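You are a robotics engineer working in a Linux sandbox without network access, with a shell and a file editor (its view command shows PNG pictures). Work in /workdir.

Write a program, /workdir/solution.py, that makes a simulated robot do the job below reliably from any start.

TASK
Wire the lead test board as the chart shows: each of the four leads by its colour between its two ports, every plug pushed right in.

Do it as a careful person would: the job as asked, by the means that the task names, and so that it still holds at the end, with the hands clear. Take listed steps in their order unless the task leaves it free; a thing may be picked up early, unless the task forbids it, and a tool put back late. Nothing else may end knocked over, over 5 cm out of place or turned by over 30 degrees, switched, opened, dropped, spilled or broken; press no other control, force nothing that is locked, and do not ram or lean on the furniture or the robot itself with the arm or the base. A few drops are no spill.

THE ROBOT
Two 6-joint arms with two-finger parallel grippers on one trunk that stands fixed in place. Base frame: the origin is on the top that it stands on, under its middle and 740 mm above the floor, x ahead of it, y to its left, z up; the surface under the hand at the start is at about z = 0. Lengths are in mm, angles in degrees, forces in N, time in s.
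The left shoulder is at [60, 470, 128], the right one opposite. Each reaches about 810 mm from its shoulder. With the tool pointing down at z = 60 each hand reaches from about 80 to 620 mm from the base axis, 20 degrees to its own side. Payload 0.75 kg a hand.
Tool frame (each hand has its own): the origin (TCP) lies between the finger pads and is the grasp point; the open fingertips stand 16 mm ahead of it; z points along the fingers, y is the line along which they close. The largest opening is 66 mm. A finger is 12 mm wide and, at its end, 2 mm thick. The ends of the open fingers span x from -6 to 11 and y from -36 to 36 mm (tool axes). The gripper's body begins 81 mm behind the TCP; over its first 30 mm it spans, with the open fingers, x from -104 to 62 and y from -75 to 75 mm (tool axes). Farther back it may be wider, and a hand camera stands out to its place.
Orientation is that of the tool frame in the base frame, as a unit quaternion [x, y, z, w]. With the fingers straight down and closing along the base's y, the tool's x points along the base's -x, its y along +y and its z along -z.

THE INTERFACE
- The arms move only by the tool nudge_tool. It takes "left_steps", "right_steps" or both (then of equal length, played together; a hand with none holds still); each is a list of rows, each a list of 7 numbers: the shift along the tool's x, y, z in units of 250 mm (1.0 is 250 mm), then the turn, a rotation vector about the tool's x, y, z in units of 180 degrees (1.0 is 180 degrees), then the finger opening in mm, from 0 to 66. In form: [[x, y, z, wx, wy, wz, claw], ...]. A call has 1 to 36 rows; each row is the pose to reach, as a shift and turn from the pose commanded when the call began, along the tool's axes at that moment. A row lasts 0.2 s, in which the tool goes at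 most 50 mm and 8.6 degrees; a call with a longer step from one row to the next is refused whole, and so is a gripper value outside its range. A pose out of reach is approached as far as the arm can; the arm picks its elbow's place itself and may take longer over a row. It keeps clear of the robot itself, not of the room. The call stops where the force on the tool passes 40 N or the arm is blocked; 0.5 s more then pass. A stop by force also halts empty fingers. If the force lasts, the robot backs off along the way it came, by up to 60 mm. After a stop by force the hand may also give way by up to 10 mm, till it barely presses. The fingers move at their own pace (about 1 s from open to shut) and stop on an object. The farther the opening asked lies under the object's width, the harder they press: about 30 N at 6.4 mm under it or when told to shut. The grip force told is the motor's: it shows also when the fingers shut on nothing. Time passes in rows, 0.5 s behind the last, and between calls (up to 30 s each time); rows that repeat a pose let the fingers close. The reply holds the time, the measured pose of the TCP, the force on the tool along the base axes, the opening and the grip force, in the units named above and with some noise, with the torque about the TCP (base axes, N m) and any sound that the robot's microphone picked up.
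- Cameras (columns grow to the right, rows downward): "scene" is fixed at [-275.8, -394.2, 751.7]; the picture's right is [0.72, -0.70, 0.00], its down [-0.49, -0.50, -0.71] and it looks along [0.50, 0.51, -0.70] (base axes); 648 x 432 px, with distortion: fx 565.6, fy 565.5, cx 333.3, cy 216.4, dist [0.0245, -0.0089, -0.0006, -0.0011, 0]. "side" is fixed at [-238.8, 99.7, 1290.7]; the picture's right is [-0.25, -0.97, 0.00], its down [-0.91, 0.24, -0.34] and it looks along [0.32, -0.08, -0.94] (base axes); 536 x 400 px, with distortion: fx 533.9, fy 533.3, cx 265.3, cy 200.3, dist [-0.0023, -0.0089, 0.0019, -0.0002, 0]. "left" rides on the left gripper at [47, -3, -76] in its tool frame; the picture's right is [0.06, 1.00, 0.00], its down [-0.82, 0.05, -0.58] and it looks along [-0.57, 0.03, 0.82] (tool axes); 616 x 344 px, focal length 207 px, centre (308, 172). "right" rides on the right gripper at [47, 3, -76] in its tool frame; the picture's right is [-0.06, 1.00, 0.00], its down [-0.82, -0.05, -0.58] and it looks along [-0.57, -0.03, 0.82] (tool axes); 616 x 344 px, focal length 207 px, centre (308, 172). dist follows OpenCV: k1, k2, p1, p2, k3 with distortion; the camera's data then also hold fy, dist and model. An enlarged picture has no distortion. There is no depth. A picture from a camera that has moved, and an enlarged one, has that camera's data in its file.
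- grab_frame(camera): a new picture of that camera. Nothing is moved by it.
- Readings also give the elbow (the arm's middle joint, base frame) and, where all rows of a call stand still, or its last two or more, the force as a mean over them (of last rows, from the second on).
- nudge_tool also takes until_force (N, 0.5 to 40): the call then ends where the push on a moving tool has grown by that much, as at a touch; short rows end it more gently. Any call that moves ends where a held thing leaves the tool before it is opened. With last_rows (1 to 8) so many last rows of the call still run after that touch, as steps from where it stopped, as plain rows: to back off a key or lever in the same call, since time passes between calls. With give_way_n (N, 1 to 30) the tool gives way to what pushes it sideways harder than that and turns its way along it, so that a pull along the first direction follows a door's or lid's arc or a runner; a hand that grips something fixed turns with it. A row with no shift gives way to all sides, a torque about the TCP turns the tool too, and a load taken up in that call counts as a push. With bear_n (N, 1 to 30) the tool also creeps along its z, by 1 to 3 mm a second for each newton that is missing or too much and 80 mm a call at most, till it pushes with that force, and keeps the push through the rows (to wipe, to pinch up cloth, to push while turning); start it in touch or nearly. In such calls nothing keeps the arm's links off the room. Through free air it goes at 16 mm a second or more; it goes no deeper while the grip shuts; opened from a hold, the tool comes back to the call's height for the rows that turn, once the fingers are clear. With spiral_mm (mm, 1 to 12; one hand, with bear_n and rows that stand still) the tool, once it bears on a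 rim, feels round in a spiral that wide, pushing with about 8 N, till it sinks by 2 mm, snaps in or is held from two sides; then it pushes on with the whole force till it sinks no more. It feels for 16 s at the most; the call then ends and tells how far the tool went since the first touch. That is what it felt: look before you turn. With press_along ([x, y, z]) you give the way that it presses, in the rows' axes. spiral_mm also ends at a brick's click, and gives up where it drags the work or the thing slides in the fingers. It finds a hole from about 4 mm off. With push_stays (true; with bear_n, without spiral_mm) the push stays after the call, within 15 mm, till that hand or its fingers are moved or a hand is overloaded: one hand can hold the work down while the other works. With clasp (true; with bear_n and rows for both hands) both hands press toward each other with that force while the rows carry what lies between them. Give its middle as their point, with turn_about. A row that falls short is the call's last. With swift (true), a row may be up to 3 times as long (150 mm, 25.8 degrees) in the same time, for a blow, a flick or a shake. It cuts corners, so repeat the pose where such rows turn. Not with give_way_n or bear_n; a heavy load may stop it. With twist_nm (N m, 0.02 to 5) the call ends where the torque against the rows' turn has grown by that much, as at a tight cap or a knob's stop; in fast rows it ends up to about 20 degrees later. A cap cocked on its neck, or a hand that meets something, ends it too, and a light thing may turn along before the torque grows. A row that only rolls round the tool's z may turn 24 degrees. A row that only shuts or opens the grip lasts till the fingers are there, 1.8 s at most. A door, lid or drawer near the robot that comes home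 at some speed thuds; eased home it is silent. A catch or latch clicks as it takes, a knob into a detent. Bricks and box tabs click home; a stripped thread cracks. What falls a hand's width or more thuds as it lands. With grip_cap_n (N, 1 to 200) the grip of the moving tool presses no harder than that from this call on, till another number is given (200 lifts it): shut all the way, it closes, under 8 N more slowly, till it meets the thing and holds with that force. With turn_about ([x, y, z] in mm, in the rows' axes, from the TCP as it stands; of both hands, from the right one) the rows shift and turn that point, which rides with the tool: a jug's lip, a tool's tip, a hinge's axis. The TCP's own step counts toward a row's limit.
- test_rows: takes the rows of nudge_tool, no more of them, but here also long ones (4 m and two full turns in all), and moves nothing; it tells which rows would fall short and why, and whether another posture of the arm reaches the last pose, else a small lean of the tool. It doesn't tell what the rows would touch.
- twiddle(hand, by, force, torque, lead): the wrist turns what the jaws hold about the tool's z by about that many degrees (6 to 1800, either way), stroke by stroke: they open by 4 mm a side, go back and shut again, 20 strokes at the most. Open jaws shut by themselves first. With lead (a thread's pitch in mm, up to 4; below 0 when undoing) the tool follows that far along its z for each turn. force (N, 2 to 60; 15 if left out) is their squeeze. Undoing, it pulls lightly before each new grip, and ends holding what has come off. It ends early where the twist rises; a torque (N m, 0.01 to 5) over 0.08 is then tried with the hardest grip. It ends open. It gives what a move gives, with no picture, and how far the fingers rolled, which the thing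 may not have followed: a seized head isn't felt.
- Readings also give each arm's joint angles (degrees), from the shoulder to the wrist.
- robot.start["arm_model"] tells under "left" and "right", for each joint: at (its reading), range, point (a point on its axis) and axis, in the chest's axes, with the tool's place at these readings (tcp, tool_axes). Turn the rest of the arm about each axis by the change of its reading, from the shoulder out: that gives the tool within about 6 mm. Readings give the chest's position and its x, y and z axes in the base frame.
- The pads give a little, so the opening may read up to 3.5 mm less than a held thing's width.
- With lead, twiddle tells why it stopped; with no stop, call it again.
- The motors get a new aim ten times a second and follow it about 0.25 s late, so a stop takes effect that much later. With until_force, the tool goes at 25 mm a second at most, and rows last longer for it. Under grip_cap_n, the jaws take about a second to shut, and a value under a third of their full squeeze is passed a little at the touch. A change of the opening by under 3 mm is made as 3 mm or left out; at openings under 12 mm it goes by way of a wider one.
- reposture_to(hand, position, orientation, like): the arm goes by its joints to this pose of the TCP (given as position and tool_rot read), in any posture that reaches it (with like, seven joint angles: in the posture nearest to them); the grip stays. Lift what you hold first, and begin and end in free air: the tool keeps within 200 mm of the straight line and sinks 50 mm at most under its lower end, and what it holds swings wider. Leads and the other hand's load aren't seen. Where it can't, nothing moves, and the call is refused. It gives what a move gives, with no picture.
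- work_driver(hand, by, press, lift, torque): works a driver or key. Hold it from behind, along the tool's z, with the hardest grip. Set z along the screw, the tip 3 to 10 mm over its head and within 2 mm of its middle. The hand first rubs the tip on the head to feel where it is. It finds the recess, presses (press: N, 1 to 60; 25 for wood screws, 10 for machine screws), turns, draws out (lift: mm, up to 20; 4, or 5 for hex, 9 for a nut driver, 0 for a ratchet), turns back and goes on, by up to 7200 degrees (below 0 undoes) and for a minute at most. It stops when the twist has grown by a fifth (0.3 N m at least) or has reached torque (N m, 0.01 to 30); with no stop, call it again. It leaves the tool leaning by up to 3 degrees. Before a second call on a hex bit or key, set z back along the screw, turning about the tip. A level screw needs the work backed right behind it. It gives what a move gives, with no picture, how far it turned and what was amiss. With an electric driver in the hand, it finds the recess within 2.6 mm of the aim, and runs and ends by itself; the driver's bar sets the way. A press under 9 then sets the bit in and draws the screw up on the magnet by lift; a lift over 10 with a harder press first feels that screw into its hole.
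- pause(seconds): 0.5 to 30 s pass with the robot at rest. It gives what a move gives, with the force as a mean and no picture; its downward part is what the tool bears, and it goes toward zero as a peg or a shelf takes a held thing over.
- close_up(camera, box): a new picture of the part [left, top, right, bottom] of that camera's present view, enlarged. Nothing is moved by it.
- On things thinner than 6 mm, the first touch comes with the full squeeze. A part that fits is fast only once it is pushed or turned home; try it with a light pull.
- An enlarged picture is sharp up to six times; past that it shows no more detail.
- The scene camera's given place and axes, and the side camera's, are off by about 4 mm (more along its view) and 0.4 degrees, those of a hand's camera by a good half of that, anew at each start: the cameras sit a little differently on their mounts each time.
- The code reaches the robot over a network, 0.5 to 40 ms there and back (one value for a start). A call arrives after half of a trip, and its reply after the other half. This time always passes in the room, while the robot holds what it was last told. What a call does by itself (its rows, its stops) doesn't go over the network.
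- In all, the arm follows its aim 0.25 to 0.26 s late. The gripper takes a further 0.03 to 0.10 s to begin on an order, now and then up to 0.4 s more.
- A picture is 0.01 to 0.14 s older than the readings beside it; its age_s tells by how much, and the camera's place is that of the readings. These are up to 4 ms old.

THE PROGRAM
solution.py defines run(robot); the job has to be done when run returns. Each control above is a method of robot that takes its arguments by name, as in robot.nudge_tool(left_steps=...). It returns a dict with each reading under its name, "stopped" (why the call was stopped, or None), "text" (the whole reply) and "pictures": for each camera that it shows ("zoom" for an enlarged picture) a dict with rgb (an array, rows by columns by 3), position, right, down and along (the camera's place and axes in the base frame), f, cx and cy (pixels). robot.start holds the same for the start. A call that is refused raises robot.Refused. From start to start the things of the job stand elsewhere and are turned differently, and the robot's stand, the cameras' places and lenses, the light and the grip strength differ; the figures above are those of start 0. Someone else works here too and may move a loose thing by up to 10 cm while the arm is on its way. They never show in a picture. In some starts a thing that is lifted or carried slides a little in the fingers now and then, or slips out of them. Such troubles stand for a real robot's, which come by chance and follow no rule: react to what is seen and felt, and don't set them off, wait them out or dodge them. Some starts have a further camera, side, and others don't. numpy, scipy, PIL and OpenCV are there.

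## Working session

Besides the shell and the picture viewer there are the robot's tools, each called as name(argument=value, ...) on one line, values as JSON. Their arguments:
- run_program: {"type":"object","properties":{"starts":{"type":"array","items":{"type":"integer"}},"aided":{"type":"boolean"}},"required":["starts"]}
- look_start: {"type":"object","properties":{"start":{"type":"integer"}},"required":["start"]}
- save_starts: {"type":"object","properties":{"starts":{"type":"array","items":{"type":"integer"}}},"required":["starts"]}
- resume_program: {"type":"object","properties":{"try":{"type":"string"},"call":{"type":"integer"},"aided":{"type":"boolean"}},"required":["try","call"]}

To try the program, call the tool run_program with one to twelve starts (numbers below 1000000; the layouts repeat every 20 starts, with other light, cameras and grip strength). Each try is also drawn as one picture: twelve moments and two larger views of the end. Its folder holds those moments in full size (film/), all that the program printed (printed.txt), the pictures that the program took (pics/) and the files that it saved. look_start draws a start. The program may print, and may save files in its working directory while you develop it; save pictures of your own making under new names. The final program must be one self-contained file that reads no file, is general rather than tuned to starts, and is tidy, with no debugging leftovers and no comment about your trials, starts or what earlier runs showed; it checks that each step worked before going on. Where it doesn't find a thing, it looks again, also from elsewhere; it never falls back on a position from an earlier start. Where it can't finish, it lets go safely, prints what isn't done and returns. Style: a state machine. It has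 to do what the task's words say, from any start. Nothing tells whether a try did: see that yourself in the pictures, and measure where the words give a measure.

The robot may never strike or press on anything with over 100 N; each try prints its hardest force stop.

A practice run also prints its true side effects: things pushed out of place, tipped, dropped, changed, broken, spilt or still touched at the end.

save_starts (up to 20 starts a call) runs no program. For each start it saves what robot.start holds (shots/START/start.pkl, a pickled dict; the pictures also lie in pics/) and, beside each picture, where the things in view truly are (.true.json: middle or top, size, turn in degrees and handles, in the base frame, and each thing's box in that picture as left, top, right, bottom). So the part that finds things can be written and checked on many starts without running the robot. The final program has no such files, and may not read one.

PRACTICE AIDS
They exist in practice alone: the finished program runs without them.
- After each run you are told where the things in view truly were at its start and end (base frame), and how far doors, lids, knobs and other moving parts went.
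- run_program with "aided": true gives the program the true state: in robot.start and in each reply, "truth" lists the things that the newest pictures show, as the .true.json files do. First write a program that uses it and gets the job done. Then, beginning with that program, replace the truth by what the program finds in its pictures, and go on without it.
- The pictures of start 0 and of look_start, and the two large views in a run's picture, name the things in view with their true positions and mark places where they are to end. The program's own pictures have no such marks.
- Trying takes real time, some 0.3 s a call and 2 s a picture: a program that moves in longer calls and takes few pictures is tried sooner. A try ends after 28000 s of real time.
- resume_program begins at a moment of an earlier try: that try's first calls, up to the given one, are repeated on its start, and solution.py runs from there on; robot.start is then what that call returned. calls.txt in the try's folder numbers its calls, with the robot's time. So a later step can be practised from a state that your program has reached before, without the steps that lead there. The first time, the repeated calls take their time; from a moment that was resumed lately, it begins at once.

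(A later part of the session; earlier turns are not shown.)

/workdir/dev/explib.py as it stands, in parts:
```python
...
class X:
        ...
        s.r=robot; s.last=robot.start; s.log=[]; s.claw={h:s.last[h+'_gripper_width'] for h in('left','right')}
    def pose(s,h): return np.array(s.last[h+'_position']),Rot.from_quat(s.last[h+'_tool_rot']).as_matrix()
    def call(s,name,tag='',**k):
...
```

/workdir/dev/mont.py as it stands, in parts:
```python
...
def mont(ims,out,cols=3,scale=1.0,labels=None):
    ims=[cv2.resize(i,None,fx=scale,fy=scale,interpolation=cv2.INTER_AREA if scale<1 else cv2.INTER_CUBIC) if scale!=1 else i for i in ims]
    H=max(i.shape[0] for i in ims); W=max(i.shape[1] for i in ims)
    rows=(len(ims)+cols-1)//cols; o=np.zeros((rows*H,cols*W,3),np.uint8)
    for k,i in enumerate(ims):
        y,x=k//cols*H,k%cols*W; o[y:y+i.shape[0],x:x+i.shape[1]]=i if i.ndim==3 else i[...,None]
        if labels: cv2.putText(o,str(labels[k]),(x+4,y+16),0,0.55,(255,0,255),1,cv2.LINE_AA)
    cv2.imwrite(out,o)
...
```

View /workdir/v/a.png

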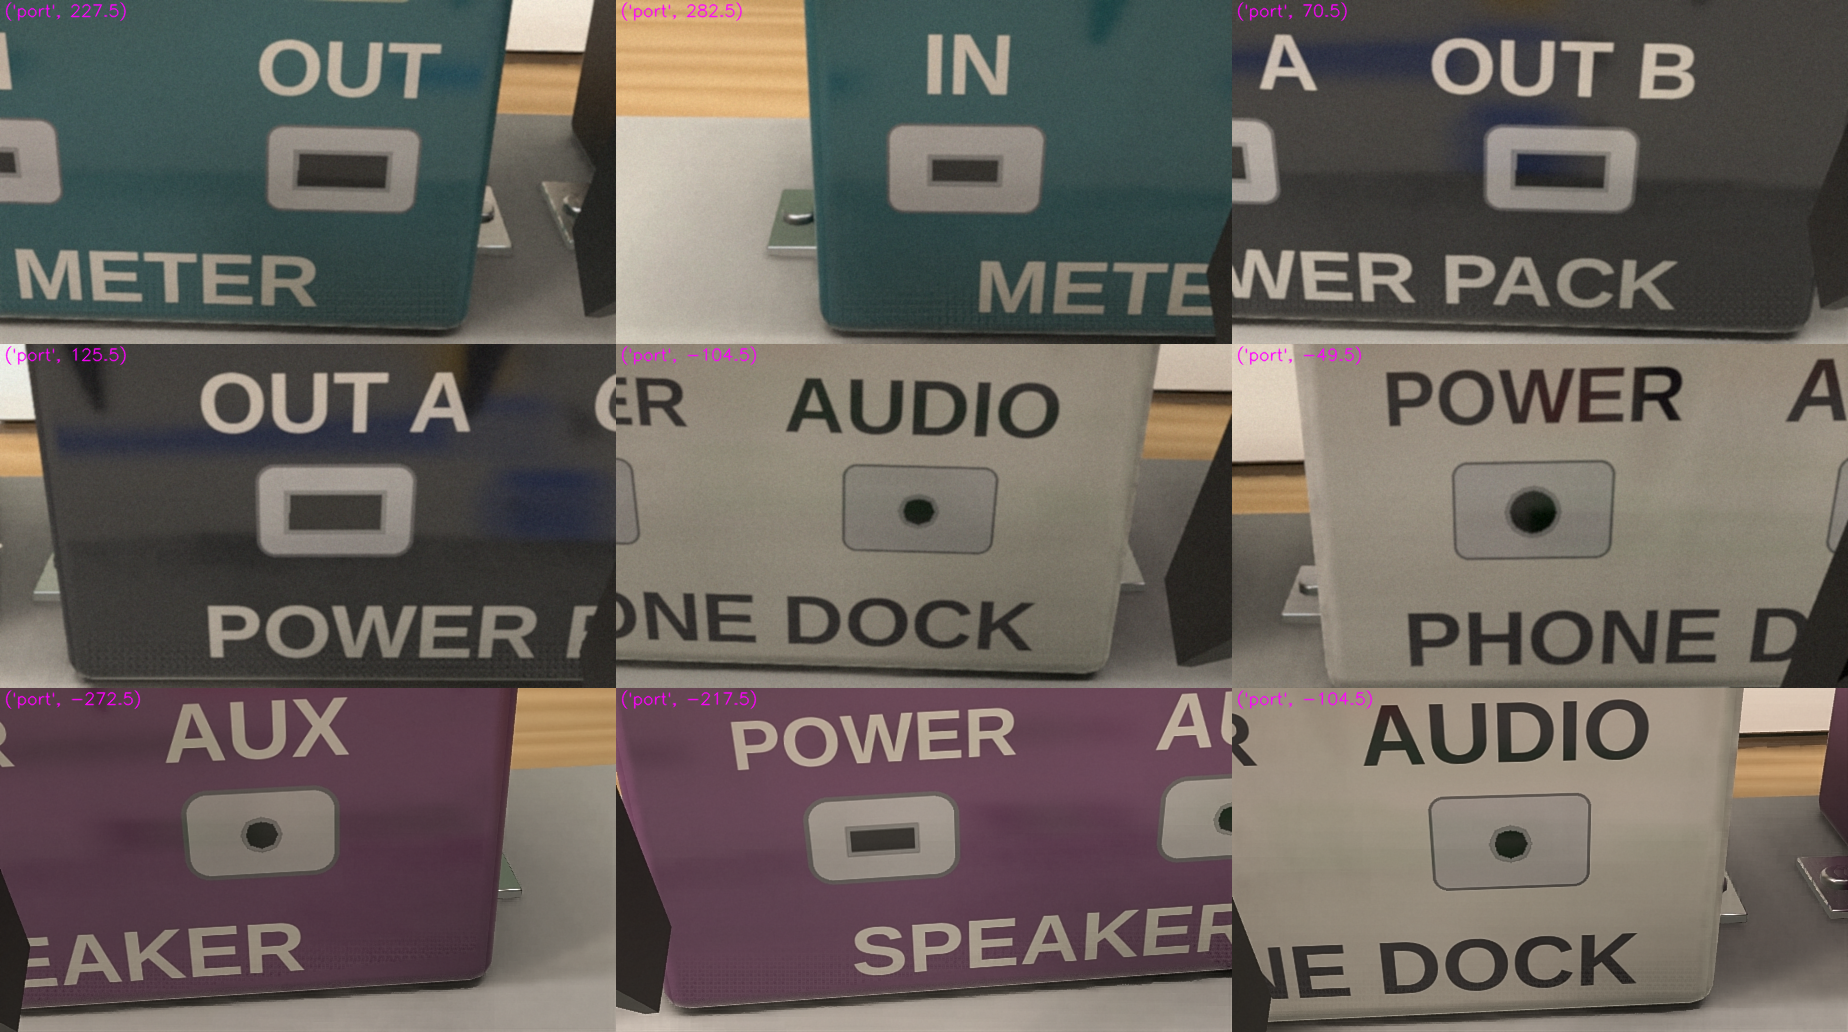

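View /workdir/v/b.png

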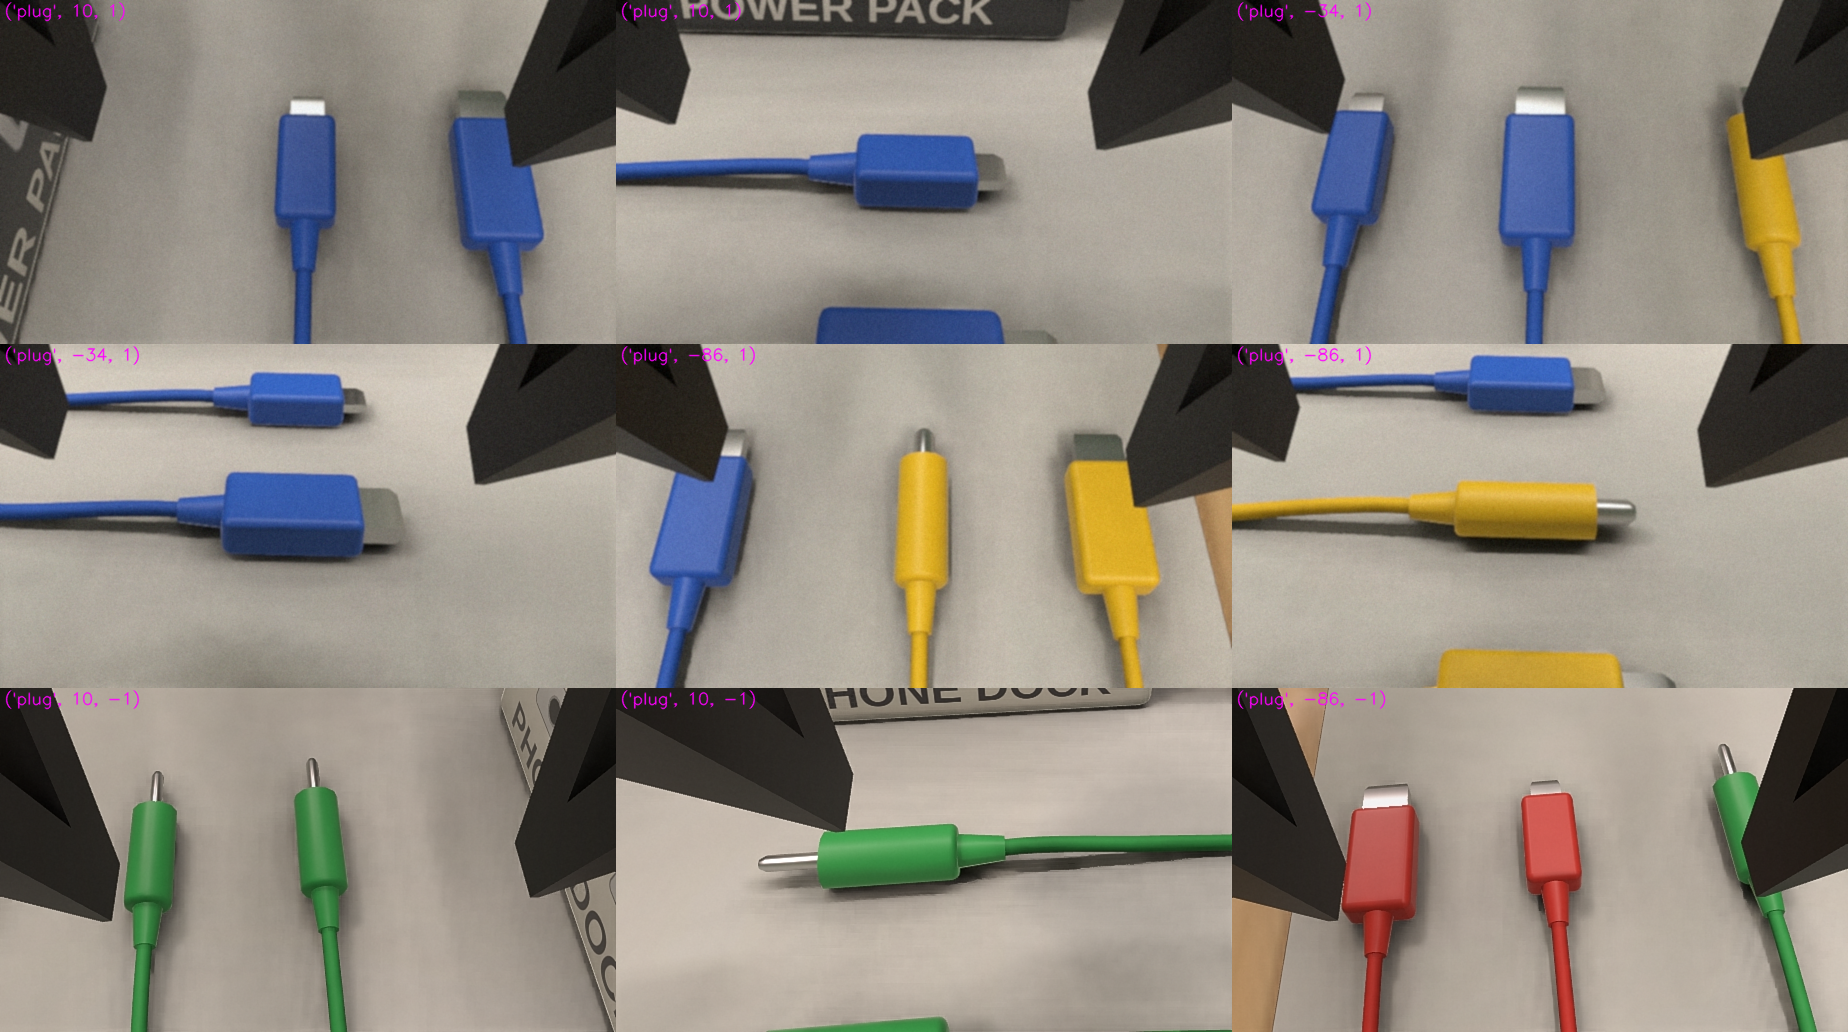

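```bash
cd /workdir/dev; cat > p_geom.py <<'EOF'
# ---------------------------------------------------------------- rigid motions

def rot(axis, angle):
    """Rotation matrix about coordinate axis 0, 1 or 2 (radians)."""
    c, s = math.cos(angle), math.sin(angle)
    return np.array([[[1, 0, 0], [0, c, -s], [0, s, c]],
                     [[c, 0, s], [0, 1, 0], [-s, 0, c]],
                     [[c, -s, 0], [s, c, 0], [0, 0, 1]]][axis], float)


def frame(position=(0, 0, 0), rotation=np.eye(3)):
    pose = np.eye(4)
    pose[:3, :3], pose[:3, 3] = rotation, position
    return pose


def inv(pose):
    return frame(-pose[:3, :3].T @ pose[:3, 3], pose[:3, :3].T)


def apply(pose, points):
    return np.asarray(points, float) @ pose[:3, :3].T + pose[:3, 3]


def small(step):
    """The motion for a 6-vector of shift and rotation vector."""
    return frame(step[:3], cv2.Rodrigues(np.array(step[3:], float))[0])


def step_of(pose):
    return np.r_[pose[:3, 3], Rotation.from_matrix(pose[:3, :3]).as_rotvec()]


def adjoint(pose):
    """Carries a small step from a frame into the frame that `pose` is given in."""
    r, (x, y, z) = pose[:3, :3], pose[:3, 3]
    return np.block([[r, np.array([[0, -z, y], [z, 0, -x], [-y, x, 0]]) @ r], [np.zeros((3, 3)), r]])


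def spread(shift, turn):
    """Square root of a covariance, from standard deviations in mm and degrees."""
    return np.diag(np.r_[np.broadcast_to(shift, 3), np.radians(np.broadcast_to(turn, 3))].astype(float))


def root(covariance):
    values, vectors = np.linalg.eigh(covariance)
    return vectors * np.sqrt(np.maximum(values, 0))


def unit(vectors):
    return vectors / np.maximum(np.linalg.norm(vectors, axis=-1, keepdims=True), 1e-9)


def heading(pose):
    return math.atan2(pose[1, 0], pose[0, 0])


def wrap(angle):
    return (angle + np.pi) % (2 * np.pi) - np.pi


EOF
cat > p_fit.py <<'EOF'
# ---------------------------------------------------------------- pictures and outline fitting

STEP, BRIGHT, DARK, LINE = range(4)     # any colour step, brighter inside, darker inside, thin dark line


class Picture:
    """A camera picture with its lens; `hidden` marks the pixels that are not to be used."""

    def __init__(self, data):
        self.rgb = np.asarray(data["rgb"])
        self.height, self.width = self.rgb.shape[:2]
        self.focal = np.array([data["f"], data.get("fy") or data["f"]], float)
        self.centre = np.array([data["cx"], data["cy"]], float) + PIXEL_SHIFT
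        self.dist = data.get("dist")
        axes = np.column_stack([data["right"], data["down"], data["along"]])
        self.pose = frame(data["position"], Rotation.from_matrix(axes).as_matrix())
        self.hidden = np.zeros((self.height, self.width), np.uint8)
        self.smooth = cv2.GaussianBlur(self.rgb.astype(np.float32), (0, 0), 0.7)
        self.log = np.log(self.smooth + 25)

    def project(self, points):
        flat = points[..., :2] / np.maximum(points[..., 2:], 1e-3)
        if self.dist is not None:
            k1, k2, p1, p2 = self.dist[:4]
            x, y = np.clip(flat[..., 0], -1.2, 1.2), np.clip(flat[..., 1], -1.2, 1.2)
            rr = x * x + y * y
            flat = flat + np.stack([x * rr * (k1 + k2 * rr) + 2 * p1 * x * y + p2 * (rr + 2 * x * x),
                                    y * rr * (k1 + k2 * rr) + 2 * p2 * x * y + p1 * (rr + 2 * y * y)], -1)
        return flat * self.focal + self.centre

    def sample(self, image, pixels, outside=0):
        pixels = np.clip(pixels, -1e4, 1e4).astype(np.float32)
        return cv2.remap(image, pixels[..., 0], pixels[..., 1], cv2.INTER_LINEAR,
                         borderMode=cv2.BORDER_CONSTANT, borderValue=outside)

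    def shows(self, pixels):
        return self.sample(self.hidden, pixels, outside=255) == 0


class Outline:
    """Points on visible edges, with the way along the edge, the way outward, its kind and its slack in mm."""

    def __init__(self, parts):
        parts = [p for p in parts if len(p[0])] or [(np.zeros((0, 3)), [0, 0, 1], [0, 0, 1], STEP, 1)]
        self.point, self.along, self.out = (
            np.vstack([np.broadcast_to(p[i], p[0].shape) for p in parts]).astype(float) for i in range(3))
        self.kind, self.slack = (np.concatenate([np.full(len(p[0]), p[i]) for p in parts]) for i in (3, 4))

    def keep(self, mask):
        self.__dict__ = {name: value[mask] for name, value in self.__dict__.items()}
        return self


def line_points(start, end, count):
    share = (np.arange(count)[:, None] + 0.5) / count
    return np.asarray(start, float) * (1 - share) + np.asarray(end, float) * share


def box_outline(low, high, radius, eye, gap, kind, slack, creases=False):
    """The silhouette of a box with rounded edges as seen from `eye`."""
    low, high, axes = np.asarray(low) + radius, np.asarray(high) - radius, np.eye(3)
    parts = []
    for a, (b, c) in enumerate(((1, 2), (0, 2), (0, 1))):
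        for side_b, side_c in ((-1, -1), (-1, 1), (1, -1), (1, 1)):
            start = low.copy()
            start[b], start[c] = (high if side_b > 0 else low)[b], (high if side_c > 0 else low)[c]
            toward = (eye - start) * (1 - axes[a])
            facing = int(side_b * toward[b] > radius) + int(side_c * toward[c] > radius)
            corner = unit(side_b * axes[b] + side_c * axes[c])
            length = high[a] - low[a]
            points = line_points(start, start + length * axes[a], max(2, round(length / gap)))
            if facing == 1:
                out = unit(np.cross(axes[a], toward))
                out *= np.sign(out @ corner)
                parts.append((points + radius * out, axes[a], out, kind, slack))
            elif facing == 2 and creases:
                parts.append((points + radius * corner, axes[a], np.cross(axes[a], toward), STEP, 3 * slack))
    return parts


def behind_box(points, eye, low, high):
    """Which points the box hides from `eye`."""
    ray = points - eye
    ray = np.where(np.abs(ray) < 1e-9, 1e-9, ray)
    first, second = (np.asarray(low) - eye) / ray, (np.asarray(high) - eye) / ray
    enter, leave = np.minimum(first, second).max(1), np.maximum(first, second).min(1)
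    return (enter < leave) & (enter < 1) & (leave > 0)


class Profiles:
    """Edge strength across each outline point, and how a step of the pose shifts the point (in pixels)."""

    def __init__(self, picture, pose, outline, basis, sigmas, tint):
        seen = apply(pose, outline.point)
        pixel = picture.project(seen)
        usable = (seen[:, 2] > 15) & (picture.shows(pixel[None])[0] if len(seen) else False)
        self.count = int(np.sum(usable))
        if not self.count:
            return
        self.outline, seen, pixel = outline.keep(usable), seen[usable], pixel[usable]
        along = unit(picture.project(seen + 0.1 * outline.along @ pose[:3, :3].T) - pixel)
        out = picture.project(seen + 0.1 * unit(outline.out) @ pose[:3, :3].T) - pixel
        normal = along[:, ::-1] * [1, -1]
        normal *= np.where((normal * out).sum(1, keepdims=True) < 0, -1, 1)
        scale = picture.focal[0] / seen[:, 2:]
        push = scale * np.c_[normal, -(normal * seen[:, :2]).sum(1) / seen[:, 2]]
        self.pixel, self.normal, self.jacobian = pixel, normal, np.c_[push, np.cross(seen, push)]
        self.sigma = np.hypot(0.35, outline.slack * scale[:, 0])
        doubt = np.linalg.norm(self.jacobian @ basis, axis=1)
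        self.reach = int(np.clip(sigmas * np.percentile(doubt, 80) + 4, 5, 160))
        grid = pixel[:, None] + np.arange(-self.reach, self.reach + 1)[:, None] * normal[:, None]
        image = picture.log if tint is None else tint
        values = sum(picture.sample(image, grid + k * along[:, None]) for k in (-1.2, 0, 1.2)) / 3
        self.strength = self.edge_strength(values, outline.kind[:, None], scale)
        clear = picture.shows(grid).astype(np.uint8)
        self.strength *= cv2.erode(clear, np.ones((1, 7), np.uint8), borderValue=0)

    @staticmethod
    def edge_strength(values, kind, scale):
        fall = np.roll(values, 1, 1) - np.roll(values, -1, 1)
        if values.ndim == 2:
            return np.maximum(fall, 0).astype(np.float32)
        grey, width = values.mean(2), int(np.clip(0.5 * np.median(scale), 2, 4))
        line = np.minimum(np.roll(grey, width, 1), np.roll(grey, -width, 1)) - grey
        strength = np.select([kind == STEP, kind == BRIGHT, kind == DARK],
                             [np.sqrt((fall ** 2).mean(2) + 3 * fall.var(2)), fall.mean(2), -fall.mean(2)], 1.5 * line)
        return np.maximum(strength, 0).astype(np.float32)

    def evidence(self, shifts, blur):
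        """Summed edge evidence for each column of pixel shifts."""
        level = self.strength ** 2 / (self.strength ** 2 + 0.09 ** 2)
        level = cv2.dilate(level, np.ones((1, 2 * int(blur) + 1), np.uint8))
        level = cv2.GaussianBlur(level, (2 * int(2 * blur) + 3, 1), blur)
        level -= level.mean(1, keepdims=True) * 0.7
        level[:, [0, -1]] = 0
        index = np.clip(np.rint(shifts).astype(int) + self.reach, 0, 2 * self.reach)
        return np.take_along_axis(level, index, 1).sum(0)

    def peaks(self, expected, slack):
        """The likeliest edge near each expected shift: its place and its strength."""
        s, rows = self.strength, np.arange(self.count)
        before, after = np.roll(s, 1, 1), np.roll(s, -1, 1)
        distance = np.arange(-self.reach, self.reach + 1) - expected[:, None]
        merit = s * ((s >= before) & (s > after)) * np.exp(-0.5 * (distance / (slack + self.sigma[:, None])) ** 2)
        best = merit.argmax(1)
        left, top, right = before[rows, best], s[rows, best], after[rows, best]
        place = best - self.reach + 0.5 * (left - right) / np.minimum(left - 2 * top + right, -1e-6)
        return place, np.where(merit[rows, best] > 0.004, top, 0)


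class Fit:
    """Fits a model's outline to pictures taken from one place.

    `pose` (model in camera) is the guess, and the columns of `basis` are one standard deviation
    of its error as steps in the camera's frame. `model(eye, picture)` gives the outline.
    """

    def __init__(self, pictures, model, pose, basis, tints=None):
        self.pictures, self.model, self.guess, self.basis = pictures, model, pose, basis
        self.tints = tints or [None] * len(pictures)
        self.pose, self.state, self.doubt = pose, np.zeros(basis.shape[1]), np.eye(basis.shape[1])
        self.support, self.matched, self.information = 0.0, 0, np.zeros((6, 6))
        random = np.random.default_rng(0)
        for narrowing in (1.0, 0.35):
            self.search(random, narrowing)
        for slack in (2.5, 1.2, 0.8):
            self.refine(slack)
        self.covariance = basis @ self.doubt @ basis.T
        self.surprise = float(np.linalg.norm(self.state))

    def measure(self, basis):
        eye = inv(self.pose)[:3, 3]
        found = (Profiles(picture, self.pose, self.model(eye, picture), basis, 3, tint)
                 for picture, tint in zip(self.pictures, self.tints))
        return [profiles for profiles in found if profiles.count]

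    def move_to(self, state):
        self.state, self.pose = state, small(self.basis @ state) @ self.guess

    def search(self, random, narrowing):
        """Annealed random search for the pose whose outline meets most edges."""
        sets = self.measure(self.basis * narrowing)
        if not sets:
            return
        gains = [s.jacobian @ self.basis for s in sets]
        size = len(self.state)
        cloud = 1.3 * narrowing * random.standard_normal((2500, size))
        cloud[0] = 0
        weight = 0.003 * sum(s.count for s in sets)
        for stage in range(6):
            shifts = [gain @ cloud.T for gain in gains]
            blurs = [max(0.8, 0.07 * 0.6 ** stage * s.reach) for s in sets]
            score = sum(s.evidence(shift, blur) for s, shift, blur in zip(sets, shifts, blurs))
            best = cloud[np.argsort(weight * ((cloud + self.state) ** 2).sum(1) - score)[:40]]
            jitter = np.linalg.cholesky(0.3 * np.cov(best.T) + (0.1 * narrowing * 0.6 ** stage) ** 2 * np.eye(size))
            parents = best[(40 * random.random(900) ** 2).astype(int)]
            cloud = np.vstack([best, parents + random.standard_normal((900, size)) @ jitter.T])
        self.move_to(self.state + best[0])

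    def refine(self, slack):
        """Robust least squares on the nearest edges."""
        self.sets = self.measure(self.basis * 0.02)
        if not self.sets:
            self.support, self.matched = 0.0, 0
            return
        jacobian, sigma = np.vstack([s.jacobian for s in self.sets]), np.concatenate([s.sigma for s in self.sets])
        gain, change = jacobian @ self.basis, np.zeros(len(self.state))
        for _ in range(5):
            place, strength = np.hstack([s.peaks(s.jacobian @ self.basis @ change, slack) for s in self.sets])
            miss = (place - gain @ change) / (sigma + 0.4 * slack)
            trust = strength ** 2 / (strength ** 2 + 0.05 ** 2) / (1 + 0.5 * miss ** 2) ** 2
            weight = 0.25 * trust / sigma ** 2
            self.doubt = np.linalg.inv((gain.T * weight) @ gain + np.eye(len(change)))
            change = self.doubt @ (gain.T @ (weight * place) - self.state)
        self.information, self.good = (jacobian.T * weight) @ jacobian, trust > 0.25
        self.residual, self.weight = place - gain @ change, weight
        self.matched, self.support = int(self.good.sum()), float(self.good.mean())
        self.move_to(self.state + change)


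EOF
cat > ba_model.py <<'EOF'
import math,cv2,numpy as np
from scipy.spatial.transform import Rotation
PIXEL_SHIFT=-0.5
exec(open('p_geom.py').read()); exec(open('p_fit.py').read())
PAR=dict(fx=72.,pz=38.,pitch=55.,pw=23.,ph=16.,lw=23.,lh=16.,r=3.,
 y0=255.,y1=98.,y2=-77.,y3=-245.,w0=100.,w1=140.,w2=120.,w3=130.,h0=88.,h1=98.,h2=78.,h3=138.,d0=65.,d1=75.,d2=75.,d3=65.,
 fx0=0.,fx1=0.,fx2=0.,fx3=0.,bot=8.,
 hw_w=13.,hh_w=5.5,hw_n=9.5,hh_n=3.7,hd_b=7.,hd_j=4.7,dispw=74.,disph=20.,dispz=75.,ledz=82.,ledp=16.5,ledd=4.,
 bx0=-155.,bx1=155.,by0=-370.,by1=370.,bz=8.)
KINDS=['n','w','w','w','b','j','n','j']
def rect(x,y,z,w,h,cut,kind,slack,nw,nh):
    o=[]
    for s in(-1,1):
        o.append((line_points((x,y-w/2+cut,z+s*h/2),(x,y+w/2-cut,z+s*h/2),nw),[0,1,0],[0,0,s],kind,slack))
        o.append((line_points((x,y+s*w/2,z-h/2+cut),(x,y+s*w/2,z+h/2-cut),nh),[0,0,1],[0,s,0],kind,slack))
    return o
def circ(x,y,z,d,kind,slack,n):
    a=(np.arange(n)+.5)*2*np.pi/n; o=np.c_[0*a,np.cos(a),np.sin(a)]
    return [(np.array([x,y,z])+o*d/2,np.c_[0*a,-np.sin(a),np.cos(a)],o,kind,slack)]
def boxes(p): return [((p['fx']+p['fx%d'%i],p['y%d'%i]-p['w%d'%i]/2,p['bot']),(p['fx']+p['d%d'%i],p['y%d'%i]+p['w%d'%i]/2,p['h%d'%i])) for i in range(4)]
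def raw(p,eye):
    parts=[]
    for i,(lo,hi) in enumerate(boxes(p)):
        bo=box_outline(lo,hi,p['r'],eye,1e9,STEP,.4,False)
        for pts,a,o,k,s in bo: parts.append((line_points(1.5*pts[0]-.5*pts[1],1.5*pts[1]-.5*pts[0],12),a,o,k,s))
        x=lo[0]
        for j,s in enumerate((1,-1)):
            y=p['y%d'%i]+s*p['pitch']/2; k=KINDS[2*i+j]
            parts+=rect(x,y,p['pz'],p['lw'],p['lh'],3,LINE,.08,6,4) if i==2 else rect(x,y,p['pz'],p['pw'],p['ph'],3,BRIGHT,.12,6,4)
            parts+=rect(x,y,p['pz'],p['hw_'+k],p['hh_'+k],.7,DARK,.08,5,3) if k in'nw' else circ(x,y,p['pz'],p['hd_'+k],DARK,.08,10)
    parts+=rect(p['fx']+p['fx0'],p['y0'],p['dispz'],p['dispw'],p['disph'],3,BRIGHT,.1,12,4)
    for k in range(4): parts+=circ(p['fx']+p['fx1'],p['y1']+(k-1.5)*p['ledp'],p['ledz'],p['ledd'],BRIGHT,.1,6)
    for s,x in((-1,p['bx0']),(1,p['bx1'])): parts.append((line_points((x,-365,p['bz']),(x,365,p['bz']),70),[0,1,0],[s,0,0],STEP,.3))
    for s,y in((-1,p['by0']),(1,p['by1'])): parts.append((line_points((-150,y,p['bz']),(150,y,p['bz']),30),[1,0,0],[0,s,0],STEP,.3))
    o=Outline(parts); o.index=np.arange(len(o.point)); return o
def model_for(p):
    def model(eye,pic):
        o=raw(p,eye); hid=np.zeros(len(o.point),bool)
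        for lo,hi in boxes(p): hid|=behind_box(o.point,eye,np.add(lo,1.6),np.add(hi,-1.6))
        hid|=behind_box(o.point,eye,(120,-120,70),(140,-35,115))
        return o.keep(~hid)
    return model
FMASK=[np.array([[243,112],[246,140],[150,344],[0,344],[0,140],[150,135]]),np.array([[368,122],[364,150],[440,344],[616,344],[616,170],[470,150]])]
def hide(pic,h):
    for poly in FMASK:
        q=poly.astype(float)
        if h=='right': q[:,0]=616-q[:,0]
        q=(q-[308,172])/207.4*pic.focal+pic.centre
        cv2.fillPoly(pic.hidden,[q.astype(np.int32)],255)
def draw(fit,k=0,scale=1):
    im=cv2.resize(fit.pictures[k].rgb[...,::-1],None,fx=scale,fy=scale,interpolation=cv2.INTER_CUBIC); pic=fit.pictures[k]
    n=0
    for s in fit.sets:
        px=(pic.project(apply(fit.pose,s.outline.point))+.5)*scale-.5
        for q,g in zip(px,fit.good[n:n+s.count]): cv2.circle(im,(int(np.clip(q[0],-99,9999)*16),int(np.clip(q[1],-99,9999)*16)),18,(0,255,0) if g else (0,0,255),-1,cv2.LINE_AA,4)
        n+=s.count
    return im
EOF
cat > ba1.py <<'EOF'
from ba_model import *; import pickle,time; from mont import mont
np.set_printoptions(precision=2, suppress=True, linewidth=190)
V=[]
for run in('004_start19','003_start14'):
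    st,log,rec=pickle.load(open(f'../runs/{run}/log.pkl','rb'))
    b=[t for t in st['truth'] if t['name']=='lead test board'][0]; B=frame(b['centre'][:2]+[0],rot(2,np.radians(b['yaw']+90)))
    for n,t,k,r in log:
        if 'left_position' in r: last=r
        if n=='grab_frame':
            h=k['camera']; p=Picture(r['pictures'][h]); hide(p,h); V.append(dict(run=run,h=h,pics=[p],T=inv(p.pose)@B,read=last,tag=t,B=B))
        if n=='close_up':
            p=Picture(r['pictures']['zoom']); hide(p,h); V[-1]['pics'].append(p)
ims=[];lab=[]
for i,v in enumerate(V):
    t=time.time(); S=adjoint(frame((0,0,0)))@spread(6,3)
    f=Fit(v['pics'][:1],model_for(PAR),v['T'],S); f=Fit(v['pics'][:1],model_for(PAR),f.pose,S*.3); v['T0']=v['T']; v['T']=f.pose; v['sup']=f.support
    d=step_of(v['T0']@inv(f.pose)); 
    if i%8==0: print(i,v['h'],f.matched,round(f.support,2),d[:3],np.degrees(d[3:]),round(time.time()-t,2))
    if i%13==0: ims.append(draw(f)); lab.append(i)
mont(ims,'../v/a.png',3,1,lab); pickle.dump(V,open('V.pkl','wb'))
EOF
python3 ba1.py
```

```text
0 left 145 0.68 [12.46  4.96  3.8 ] [ 1.68 -2.51  0.88] 0.14
8 left 144 0.66 [3.61 4.62 5.4 ] [ 1.25 -0.8   1.16] 0.13
16 left 68 0.66 [-2.43 -7.88  2.87] [-3.78  0.94  1.15] 0.08
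24 right 112 0.6 [ 2.47  7.58 -1.05] [ 2.93 -1.28 -0.81] 0.12
32 right 79 0.67 [9.57 2.08 3.29] [ 1.22 -2.93  0.56] 0.09
40 left 102 0.76 [ 0.58 -6.35 -4.9 ] [-0.62 -1.11  1.94] 0.1
48 right 86 0.91 [ 6.12 -2.23 -1.81] [ 0.24 -0.52  0.78] 0.09
56 left 179 0.79 [ 8.48 -6.07 -0.96] [-1.07 -0.65 -1.94] 0.12
64 left 243 0.68 [ 8.79  1.27 -1.06] [ 0.27 -0.53 -2.42] 0.16
72 left 197 0.63 [13.79 -5.13  1.59] [-0.11 -1.22 -2.44] 0.14
80 left 222 0.67 [ 8.97  8.22 -4.06] [ 2.61 -1.39 -3.19] 0.14
88 left 212 0.68 [11.94 -8.78 -0.22] [-0.35 -0.5  -2.61] 0.13
96 left 208 0.78 [ 7.76 -2.28 -1.15] [-0.08 -0.7  -1.93] 0.12
104 left 169 0.73 [16.81  3.87  5.77] [ 1.31 -2.37 -2.82] 0.11
```

View /workdir/v/a.png

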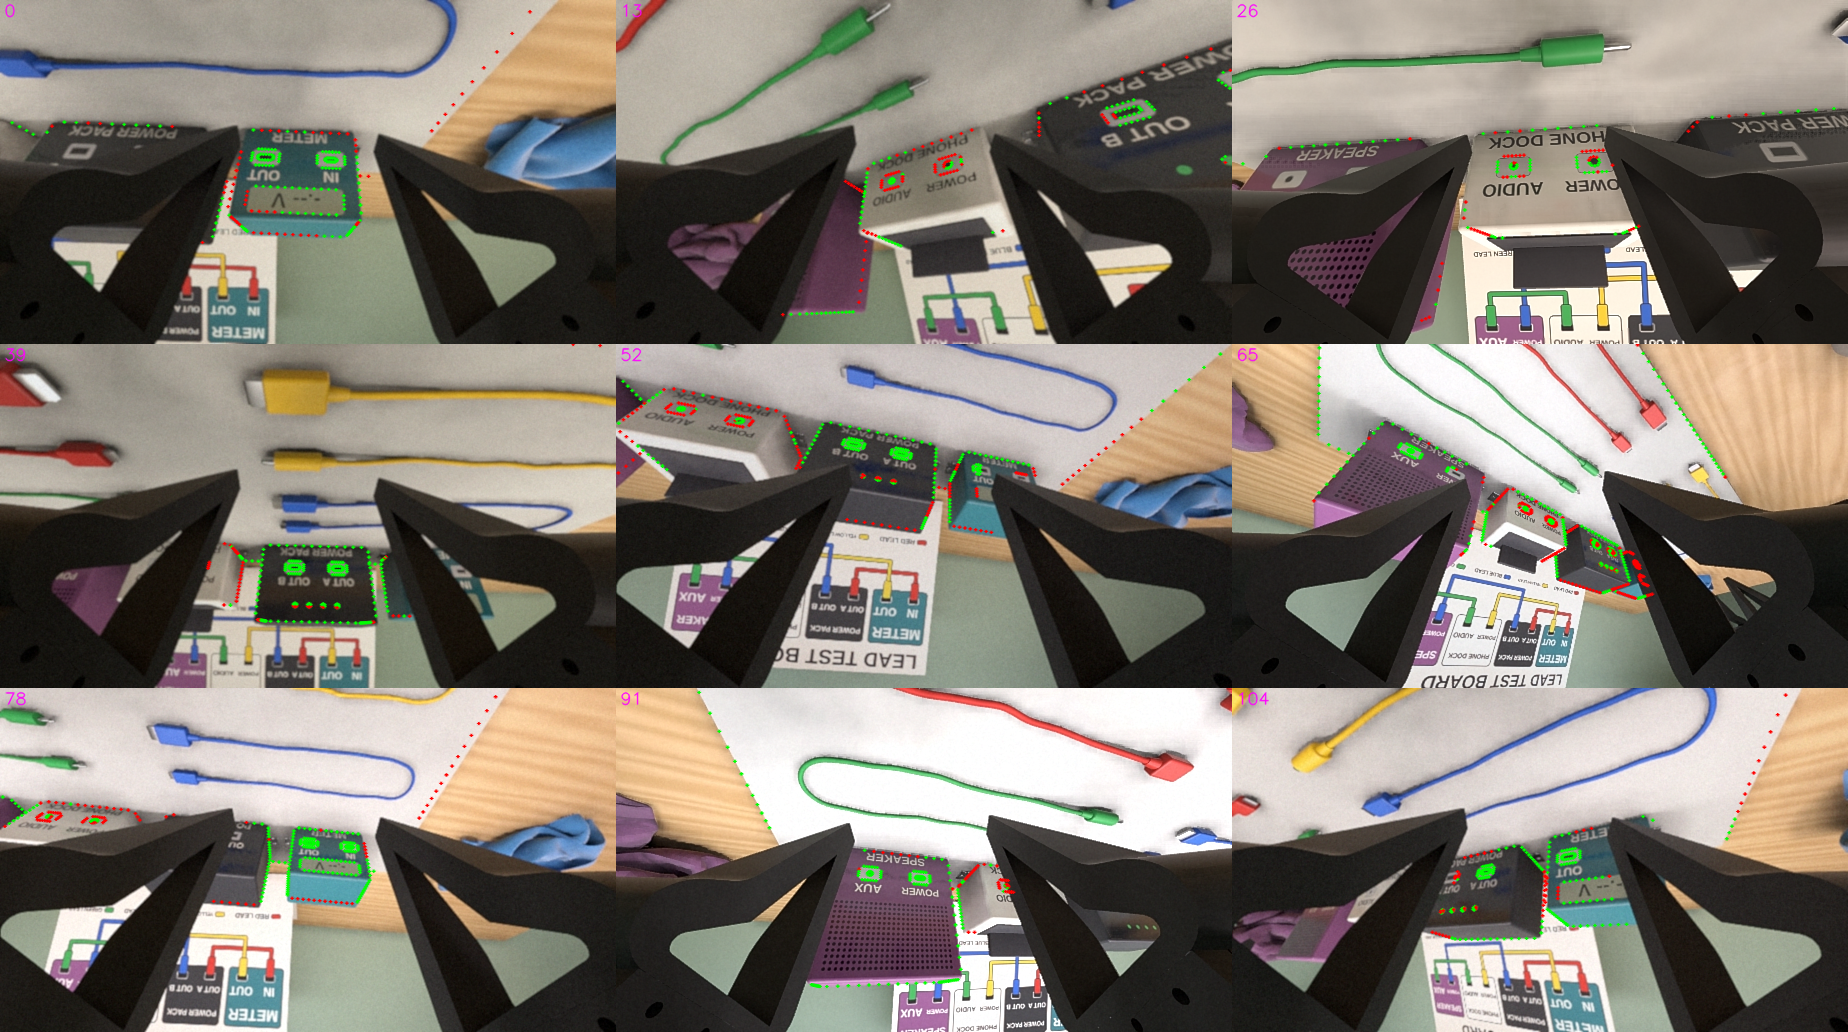

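```bash
cd /workdir/dev; cat > ba2.py <<'EOF'
from ba_model import *; import pickle,time,sys; from mont import mont
np.set_printoptions(precision=2, suppress=True, linewidth=190)
V=pickle.load(open('V.pkl','rb')); p=dict(PAR)
fixed={'bz','bx0','by1','by0','fx0'}
names=[k for k in p if k not in fixed]
for it,slack in enumerate([6,6,4,4,3,2,2,1.2,.8,.8]):
    H=np.eye(len(names))*1e-2; g=np.zeros(len(names)); keep=[]; rs=[]
    for v in V:
        pics=v['pics'] if it>2 else v['pics'][:1]
        if it in(3,5): v['T']=Fit(pics,model_for(p),v['T'],spread(2,1)).pose
        T=v['T']; eye=inv(T)[:3,3]; A=[];Bm=[];r=[];w=[]
        o0=raw(p,eye); D=[]
        for k in names:
            q=dict(p); q[k]+=1e-3; o1=raw(q,eye); D.append((o1.point-o0.point)/1e-3 if len(o1.point)==len(o0.point) else 0*o0.point)
        D=np.stack(D,-1)
        for pic in pics:
            s=Profiles(pic,T,model_for(p)(eye,pic),spread(.0,0)+np.diag([0,0,0,1,1,0])*slack/3/pic.focal[0]*2,3,None)
            if not s.count: continue
            pl,stg=s.peaks(np.zeros(s.count),slack); tr=stg**2/(stg**2+.05**2)/(1+.5*(pl/(s.sigma+.6*slack))**2)**2
            A.append(s.jacobian); Bm.append(np.einsum('ni,nik->nk',s.jacobian[:,:3]@T[:3,:3],D[s.outline.index])); r.append(pl); w.append(tr/s.sigma**2); rs.append(pl[tr>.25])
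        if not A: continue
        A,Bm,r,w=np.vstack(A),np.vstack(Bm),np.concatenate(r),np.concatenate(w)
        Haa=(A.T*w)@A+np.linalg.inv(spread(3,2)**2); Hab=(A.T*w)@Bm; ga=A.T@(w*r); Hi=np.linalg.inv(Haa)
        H+=(Bm.T*w)@Bm-Hab.T@Hi@Hab; g+=Bm.T@(w*r)-Hab.T@Hi@ga; keep.append((v,Hi,Hab,ga))
    d=np.linalg.solve(H,g)
    for k,x in zip(names,d): p[k]+=x
    for v,Hi,Hab,ga in keep: v['T']=small(Hi@(ga-Hab@d))@v['T']
    rs=np.concatenate(rs); print(it,len(rs),rs.std())
sd=np.sqrt(np.diag(np.linalg.inv(H)))
print(' '.join(f'{k}={p[k]:.2f}({s:.2f})' for k,s in zip(names,sd)))
pickle.dump((V,p),open('V2.pkl','wb'))
EOF
time python3 ba2.py
```

```text
0 24034 1.5987516628217608
1 24470 1.4236796955306832
2 24121 0.9663142601097289
3 27113 1.014702771291838
4 26783 0.7977826065221612
5 26414 0.6062500292294544
6 26541 0.6019127043051633
7 26098 0.5044389761894559
8 25721 0.45145674398229146
9 25694 0.4460177404832294
fx=69.50(0.06) pz=40.20(0.06) pitch=54.16(0.01) pw=22.75(0.02) ph=14.86(0.02) lw=22.36(0.02) lh=14.03(0.02) r=3.64(0.06) y0=245.44(0.06) y1=90.33(0.05) y2=-80.01(0.05) y3=-245.47(0.05) w0=98.69(0.05) w1=138.25(0.06) w2=120.28(0.06) w3=129.21(0.06) h0=93.10(0.07) h1=102.83(0.07) h2=77.69(0.08) h3=138.66(0.07) d0=68.96(0.12) d1=74.28(0.08) d2=74.24(0.14) d3=74.51(0.12) fx1=-0.03(0.03) fx2=-0.36(0.05) fx3=0.08(0.07) bot=8.27(0.08) hw_w=13.10(0.02) hh_w=5.37(0.02) hw_n=9.66(0.03) hh_n=3.58(0.03) hd_b=6.17(0.03) hd_j=4.30(0.02) dispw=72.55(0.05) disph=20.42(0.03) dispz=77.29(0.06) ledz=83.75(0.06) ledp=16.06(0.01) ledd=5.33(0.02) bx1=153.79(0.11)
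real	3m7.408s
user	3m34.487s
sys	0m2.182s
```

```bash
cd /workdir/dev; cat > ba3.py <<'EOF'
from ba_model import *; import pickle
V,p=pickle.load(open('V2.pkl','rb'))
p.update(fx=70,pz=40,pitch=54,pw=22.7,ph=14.8,lw=22.3,lh=14,r=3.7,y0=245,y1=90,y2=-80,y3=-245,w0=99,w1=138.6,w2=120,w3=129,h0=93,h1=102.7,h2=77.6,h3=138.2,d0=69,d1=74,d2=74,d3=74,fx1=0,fx2=0,fx3=0,bot=8.1,dispz=77.1,ledz=83.55,ledp=16,bx1=154.3)
out=[]
for v in V:
    f=Fit(v['pics'],model_for(p),v['T'],spread(2,1)); f=Fit(v['pics'],model_for(p),f.pose,spread(4,2))
    out.append(dict(run=v['run'],h=v['h'],T=f.pose,info=f.information,sup=f.support,n=f.matched,read={k:x for k,x in v['read'].items() if k not in('truth','text')},cam=v['pics'][0].pose,B=v['B']))
pickle.dump((out,p),open('V3.pkl','wb'))
EOF
cat > cal1.py <<'EOF'
import math,cv2,numpy as np,pickle
from scipy.spatial.transform import Rotation
from scipy.optimize import least_squares
exec(open('p_geom.py').read()); import kin
np.set_printoptions(precision=2, suppress=True, linewidth=190)
V,p=pickle.load(open('V3.pkl','rb'))
for run in('004_start19','003_start14'):
  st,log,rec=pickle.load(open(f'../runs/{run}/log.pkl','rb')); cm={r['time_s']:c for t,c,r in rec}
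  for h in('left','right'):
    W=[v for v in V if v['run']==run and v['h']==h and v['sup']>.6 and v['n']>60]
    for v in W:
        pp,R=kin.pose(v['read'],h); v['tool']=frame(pp,R)
    M=[inv(v['tool'])@v['cam'] for v in W]; ms=np.array([step_of(inv(M[0])@m) for m in M]); mount=M[0]@small(ms.mean(0)); 
    print(run,h,len(W),'mount',mount[:3,3],Rotation.from_matrix(mount[:3,:3]).as_euler('xyz',degrees=True),'sd',ms.std(0)[:3],np.degrees(ms.std(0)[3:]))
    for v in W:
        t=v['cam']@inv(mount); q=kin.ik(t[:3,3],t[:3,:3],kin.SH[h]); v['q']=q; _,_,J=kin.fk(q,kin.SH[h],1)
        v['lag']=np.degrees(kin.ik(*cm[v['read']['time_s']][h],kin.SH[h])-q)
        g=J[2]/300; e=np.cos(q[1]); v['g']=np.array([0,-e+g[2]*0,g[2],g[3],g[4],0]); v['g2']=g[1]
    def pred(x,v,mode):
        dq=x[:6].copy()
        if mode>0: dq+=x[18:24]*v['g']; dq[1]+=x[30]*v['g2']
        if mode>1: dq+=x[24:30]*np.tanh((v['lag']-[0,-.77,-.4,0,.1,0])/.15)
        return inv(frame(*kin.fk(v['q']+np.radians(dq),kin.SH[h]))@mount@small(np.r_[x[6:9],np.radians(x[9:12])]))@v['B']@small(np.r_[x[12:15],np.radians(x[15:18])])
    sd=np.r_[[3]*6,[2]*3,[.3]*3,1,1,1,.1,.1,.5,[2]*6,[1]*6,2]
    for mode in(0,1,2):
        def res(x):
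            o=[x/sd]
            for v in W:
                C=np.linalg.inv(v['info']+1e-6*np.eye(6))+spread(.3,.1)**2
                o.append(np.linalg.solve(np.linalg.cholesky(C),step_of(v['T']@inv(pred(x,v,mode)))))
            return np.concatenate(o)
        s=least_squares(res,np.zeros(31),loss='soft_l1',f_scale=2,max_nfev=12); x=s.x
        E=np.array([step_of(inv(mount@pred(x,v,mode)@inv(v['T'])@inv(mount))) for v in W]); 
        print(' mode',mode,'cost %.0f'%s.cost,'tool err mad',1.48*np.median(abs(E[:,:3]),0),1.48*np.degrees(np.median(abs(E[:,3:]),0)))
        print('   dq',x[:6],'mount',x[6:12],'B',x[12:18]); 
        if mode: print('   flex',x[18:24],x[30].round(2),'lash',x[24:30])
EOF
python3 ba3.py; python3 cal1.py
```

```text
004_start19 left 24 mount [ 46.87  -2.01 -75.65] [-35.08  -0.    86.53] sd [0.34 0.37 0.42] [0.04 0.06 0.03]
 mode 0 cost 89 tool err mad [0.22 0.23 0.54] [0.15 0.11 0.07]
   dq [-0.41 -0.1  -0.29  0.44  0.11  1.53] mount [-0.26 -1.18 -0.22  0.06  0.03  0.05] B [-0.09  0.07  0.66  0.11 -0.14  0.13]
 mode 1 cost 81 tool err mad [0.23 0.25 0.5 ] [0.1  0.14 0.06]
   dq [-0.32  0.13 -0.42  0.31 -0.01  1.55] mount [-0.32 -0.85 -0.73  0.05  0.01  0.03] B [ 0.18 -0.55  0.19  0.04 -0.05  0.18]
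   flex [ 0.    0.44 -0.02  0.26  0.19  0.  ] -0.14 lash [0. 0. 0. 0. 0. 0.]
 mode 2 cost 79 tool err mad [0.26 0.22 0.54] [0.1  0.14 0.05]
   dq [-0.32  0.26 -0.5   0.33 -0.    1.54] mount [-0.39 -0.75 -0.78  0.06  0.01  0.03] B [ 0.18 -0.55  0.24  0.05 -0.05  0.18]
   flex [ 0.    0.28 -0.11  0.24  0.33 -0.  ] -0.0 lash [ 0.02 -0.02 -0.01  0.02 -0.01  0.02]
004_start19 right 25 mount [ 47.37   3.32 -75.42] [-35.08   0.    93.39] sd [0.19 0.35 0.35] [0.05 0.05 0.04]
 mode 0 cost 231 tool err mad [0.68 0.51 0.42] [0.2  0.31 0.14]
   dq [-0.99 -0.36 -0.17  1.81  1.17 -0.84] mount [ 1.82 -1.53 -1.28 -0.14  0.03 -0.03] B [ 0.13  0.19  0.45 -0.16 -0.31  0.11]
 mode 1 cost 225 tool err mad [0.55 0.44 0.76] [0.17 0.34 0.13]
   dq [-1.09 -0.62  0.15  1.9   1.08 -0.9 ] mount [ 2.09 -0.95 -1.79 -0.17  0.07 -0.  ] B [ 0.42  0.85  0.12 -0.12 -0.19  0.07]
   flex [ 0.    0.95  0.46 -0.17 -0.3   0.  ] -0.65 lash [0. 0. 0. 0. 0. 0.]
 mode 2 cost 224 tool err mad [0.61 0.48 0.75] [0.16 0.35 0.1 ]
   dq [-1.09 -0.62  0.14  1.94  1.07 -0.9 ] mount [ 1.99 -1.17 -1.76 -0.15  0.06 -0.01] B [ 0.39  0.78  0.04 -0.11 -0.19  0.07]
   flex [-0.    0.92  0.44  0.06 -0.26  0.  ] -0.64 lash [ 0.02 -0.   -0.   -0.02  0.   -0.01]
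003_start14 left 30 mount [ 47.02  -3.47 -75.73] [-35.11   0.04  86.55] sd [0.16 0.21 0.23] [0.04 0.05 0.04]
 mode 0 cost 45 tool err mad [0.37 0.43 0.31] [0.09 0.13 0.11]
   dq [-0.01  0.13 -0.77 -1.   -0.36 -0.62] mount [ 0.49  0.04  3.77  0.34 -0.17 -0.13] B [ 1.31 -3.73  0.57  0.14 -0.3  -0.25]
 mode 1 cost 41 tool err mad [0.38 0.38 0.26] [0.1  0.11 0.1 ]
   dq [ 0.04 -0.24 -0.46 -0.91 -0.27 -0.61] mount [ 0.38  0.08  3.71  0.31 -0.24 -0.18] B [ 1.19 -2.93  0.49  0.16 -0.27 -0.22]
   flex [ 0.    0.05  0.19 -0.66  0.04  0.  ] -0.25 lash [0. 0. 0. 0. 0. 0.]
 mode 2 cost 39 tool err mad [0.43 0.32 0.28] [0.09 0.12 0.09]
   dq [ 0.03 -0.23 -0.43 -0.89 -0.25 -0.63] mount [ 0.57  0.06  3.81  0.33 -0.25 -0.19] B [ 1.11 -2.48  0.4   0.16 -0.25 -0.21]
   flex [ 0.   -0.05  0.18 -0.73  0.03  0.  ] -0.17 lash [0.03 0.02 0.02 0.04 0.01 0.04]
003_start14 right 30 mount [ 46.99   2.39 -75.39] [-35.12   0.01  93.42] sd [0.16 0.17 0.18] [0.04 0.05 0.04]
 mode 0 cost 117 tool err mad [0.53 0.49 0.43] [0.13 0.19 0.09]
   dq [ 0.1  -0.28 -0.17  0.72 -0.84 -0.99] mount [ 2.15 -1.88 -1.18  0.29  0.16  0.06] B [ 1.17  1.82 -0.41 -0.02 -0.52  0.53]
 mode 1 cost 114 tool err mad [0.53 0.53 0.51] [0.13 0.19 0.08]
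   dq [ 0.07 -0.59  0.37  0.75 -0.84 -0.99] mount [ 2.06 -1.57 -1.73  0.33  0.16  0.06] B [ 0.72  0.88  0.03 -0.04 -0.47  0.49]
   flex [ 0.   -0.04  0.4   0.14 -0.25  0.  ] -0.18 lash [0. 0. 0. 0. 0. 0.]
 mode 2 cost 114 tool err mad [0.58 0.54 0.54] [0.13 0.18 0.08]
   dq [ 0.07 -0.58  0.36  0.74 -0.82 -0.99] mount [ 2.04 -1.61 -1.69  0.33  0.18  0.07] B [ 0.73  0.89  0.03 -0.04 -0.46  0.49]
   flex [ 0.   -0.05  0.41  0.08 -0.26  0.  ] -0.18 lash [-0.   -0.    0.    0.    0.   -0.02]
```

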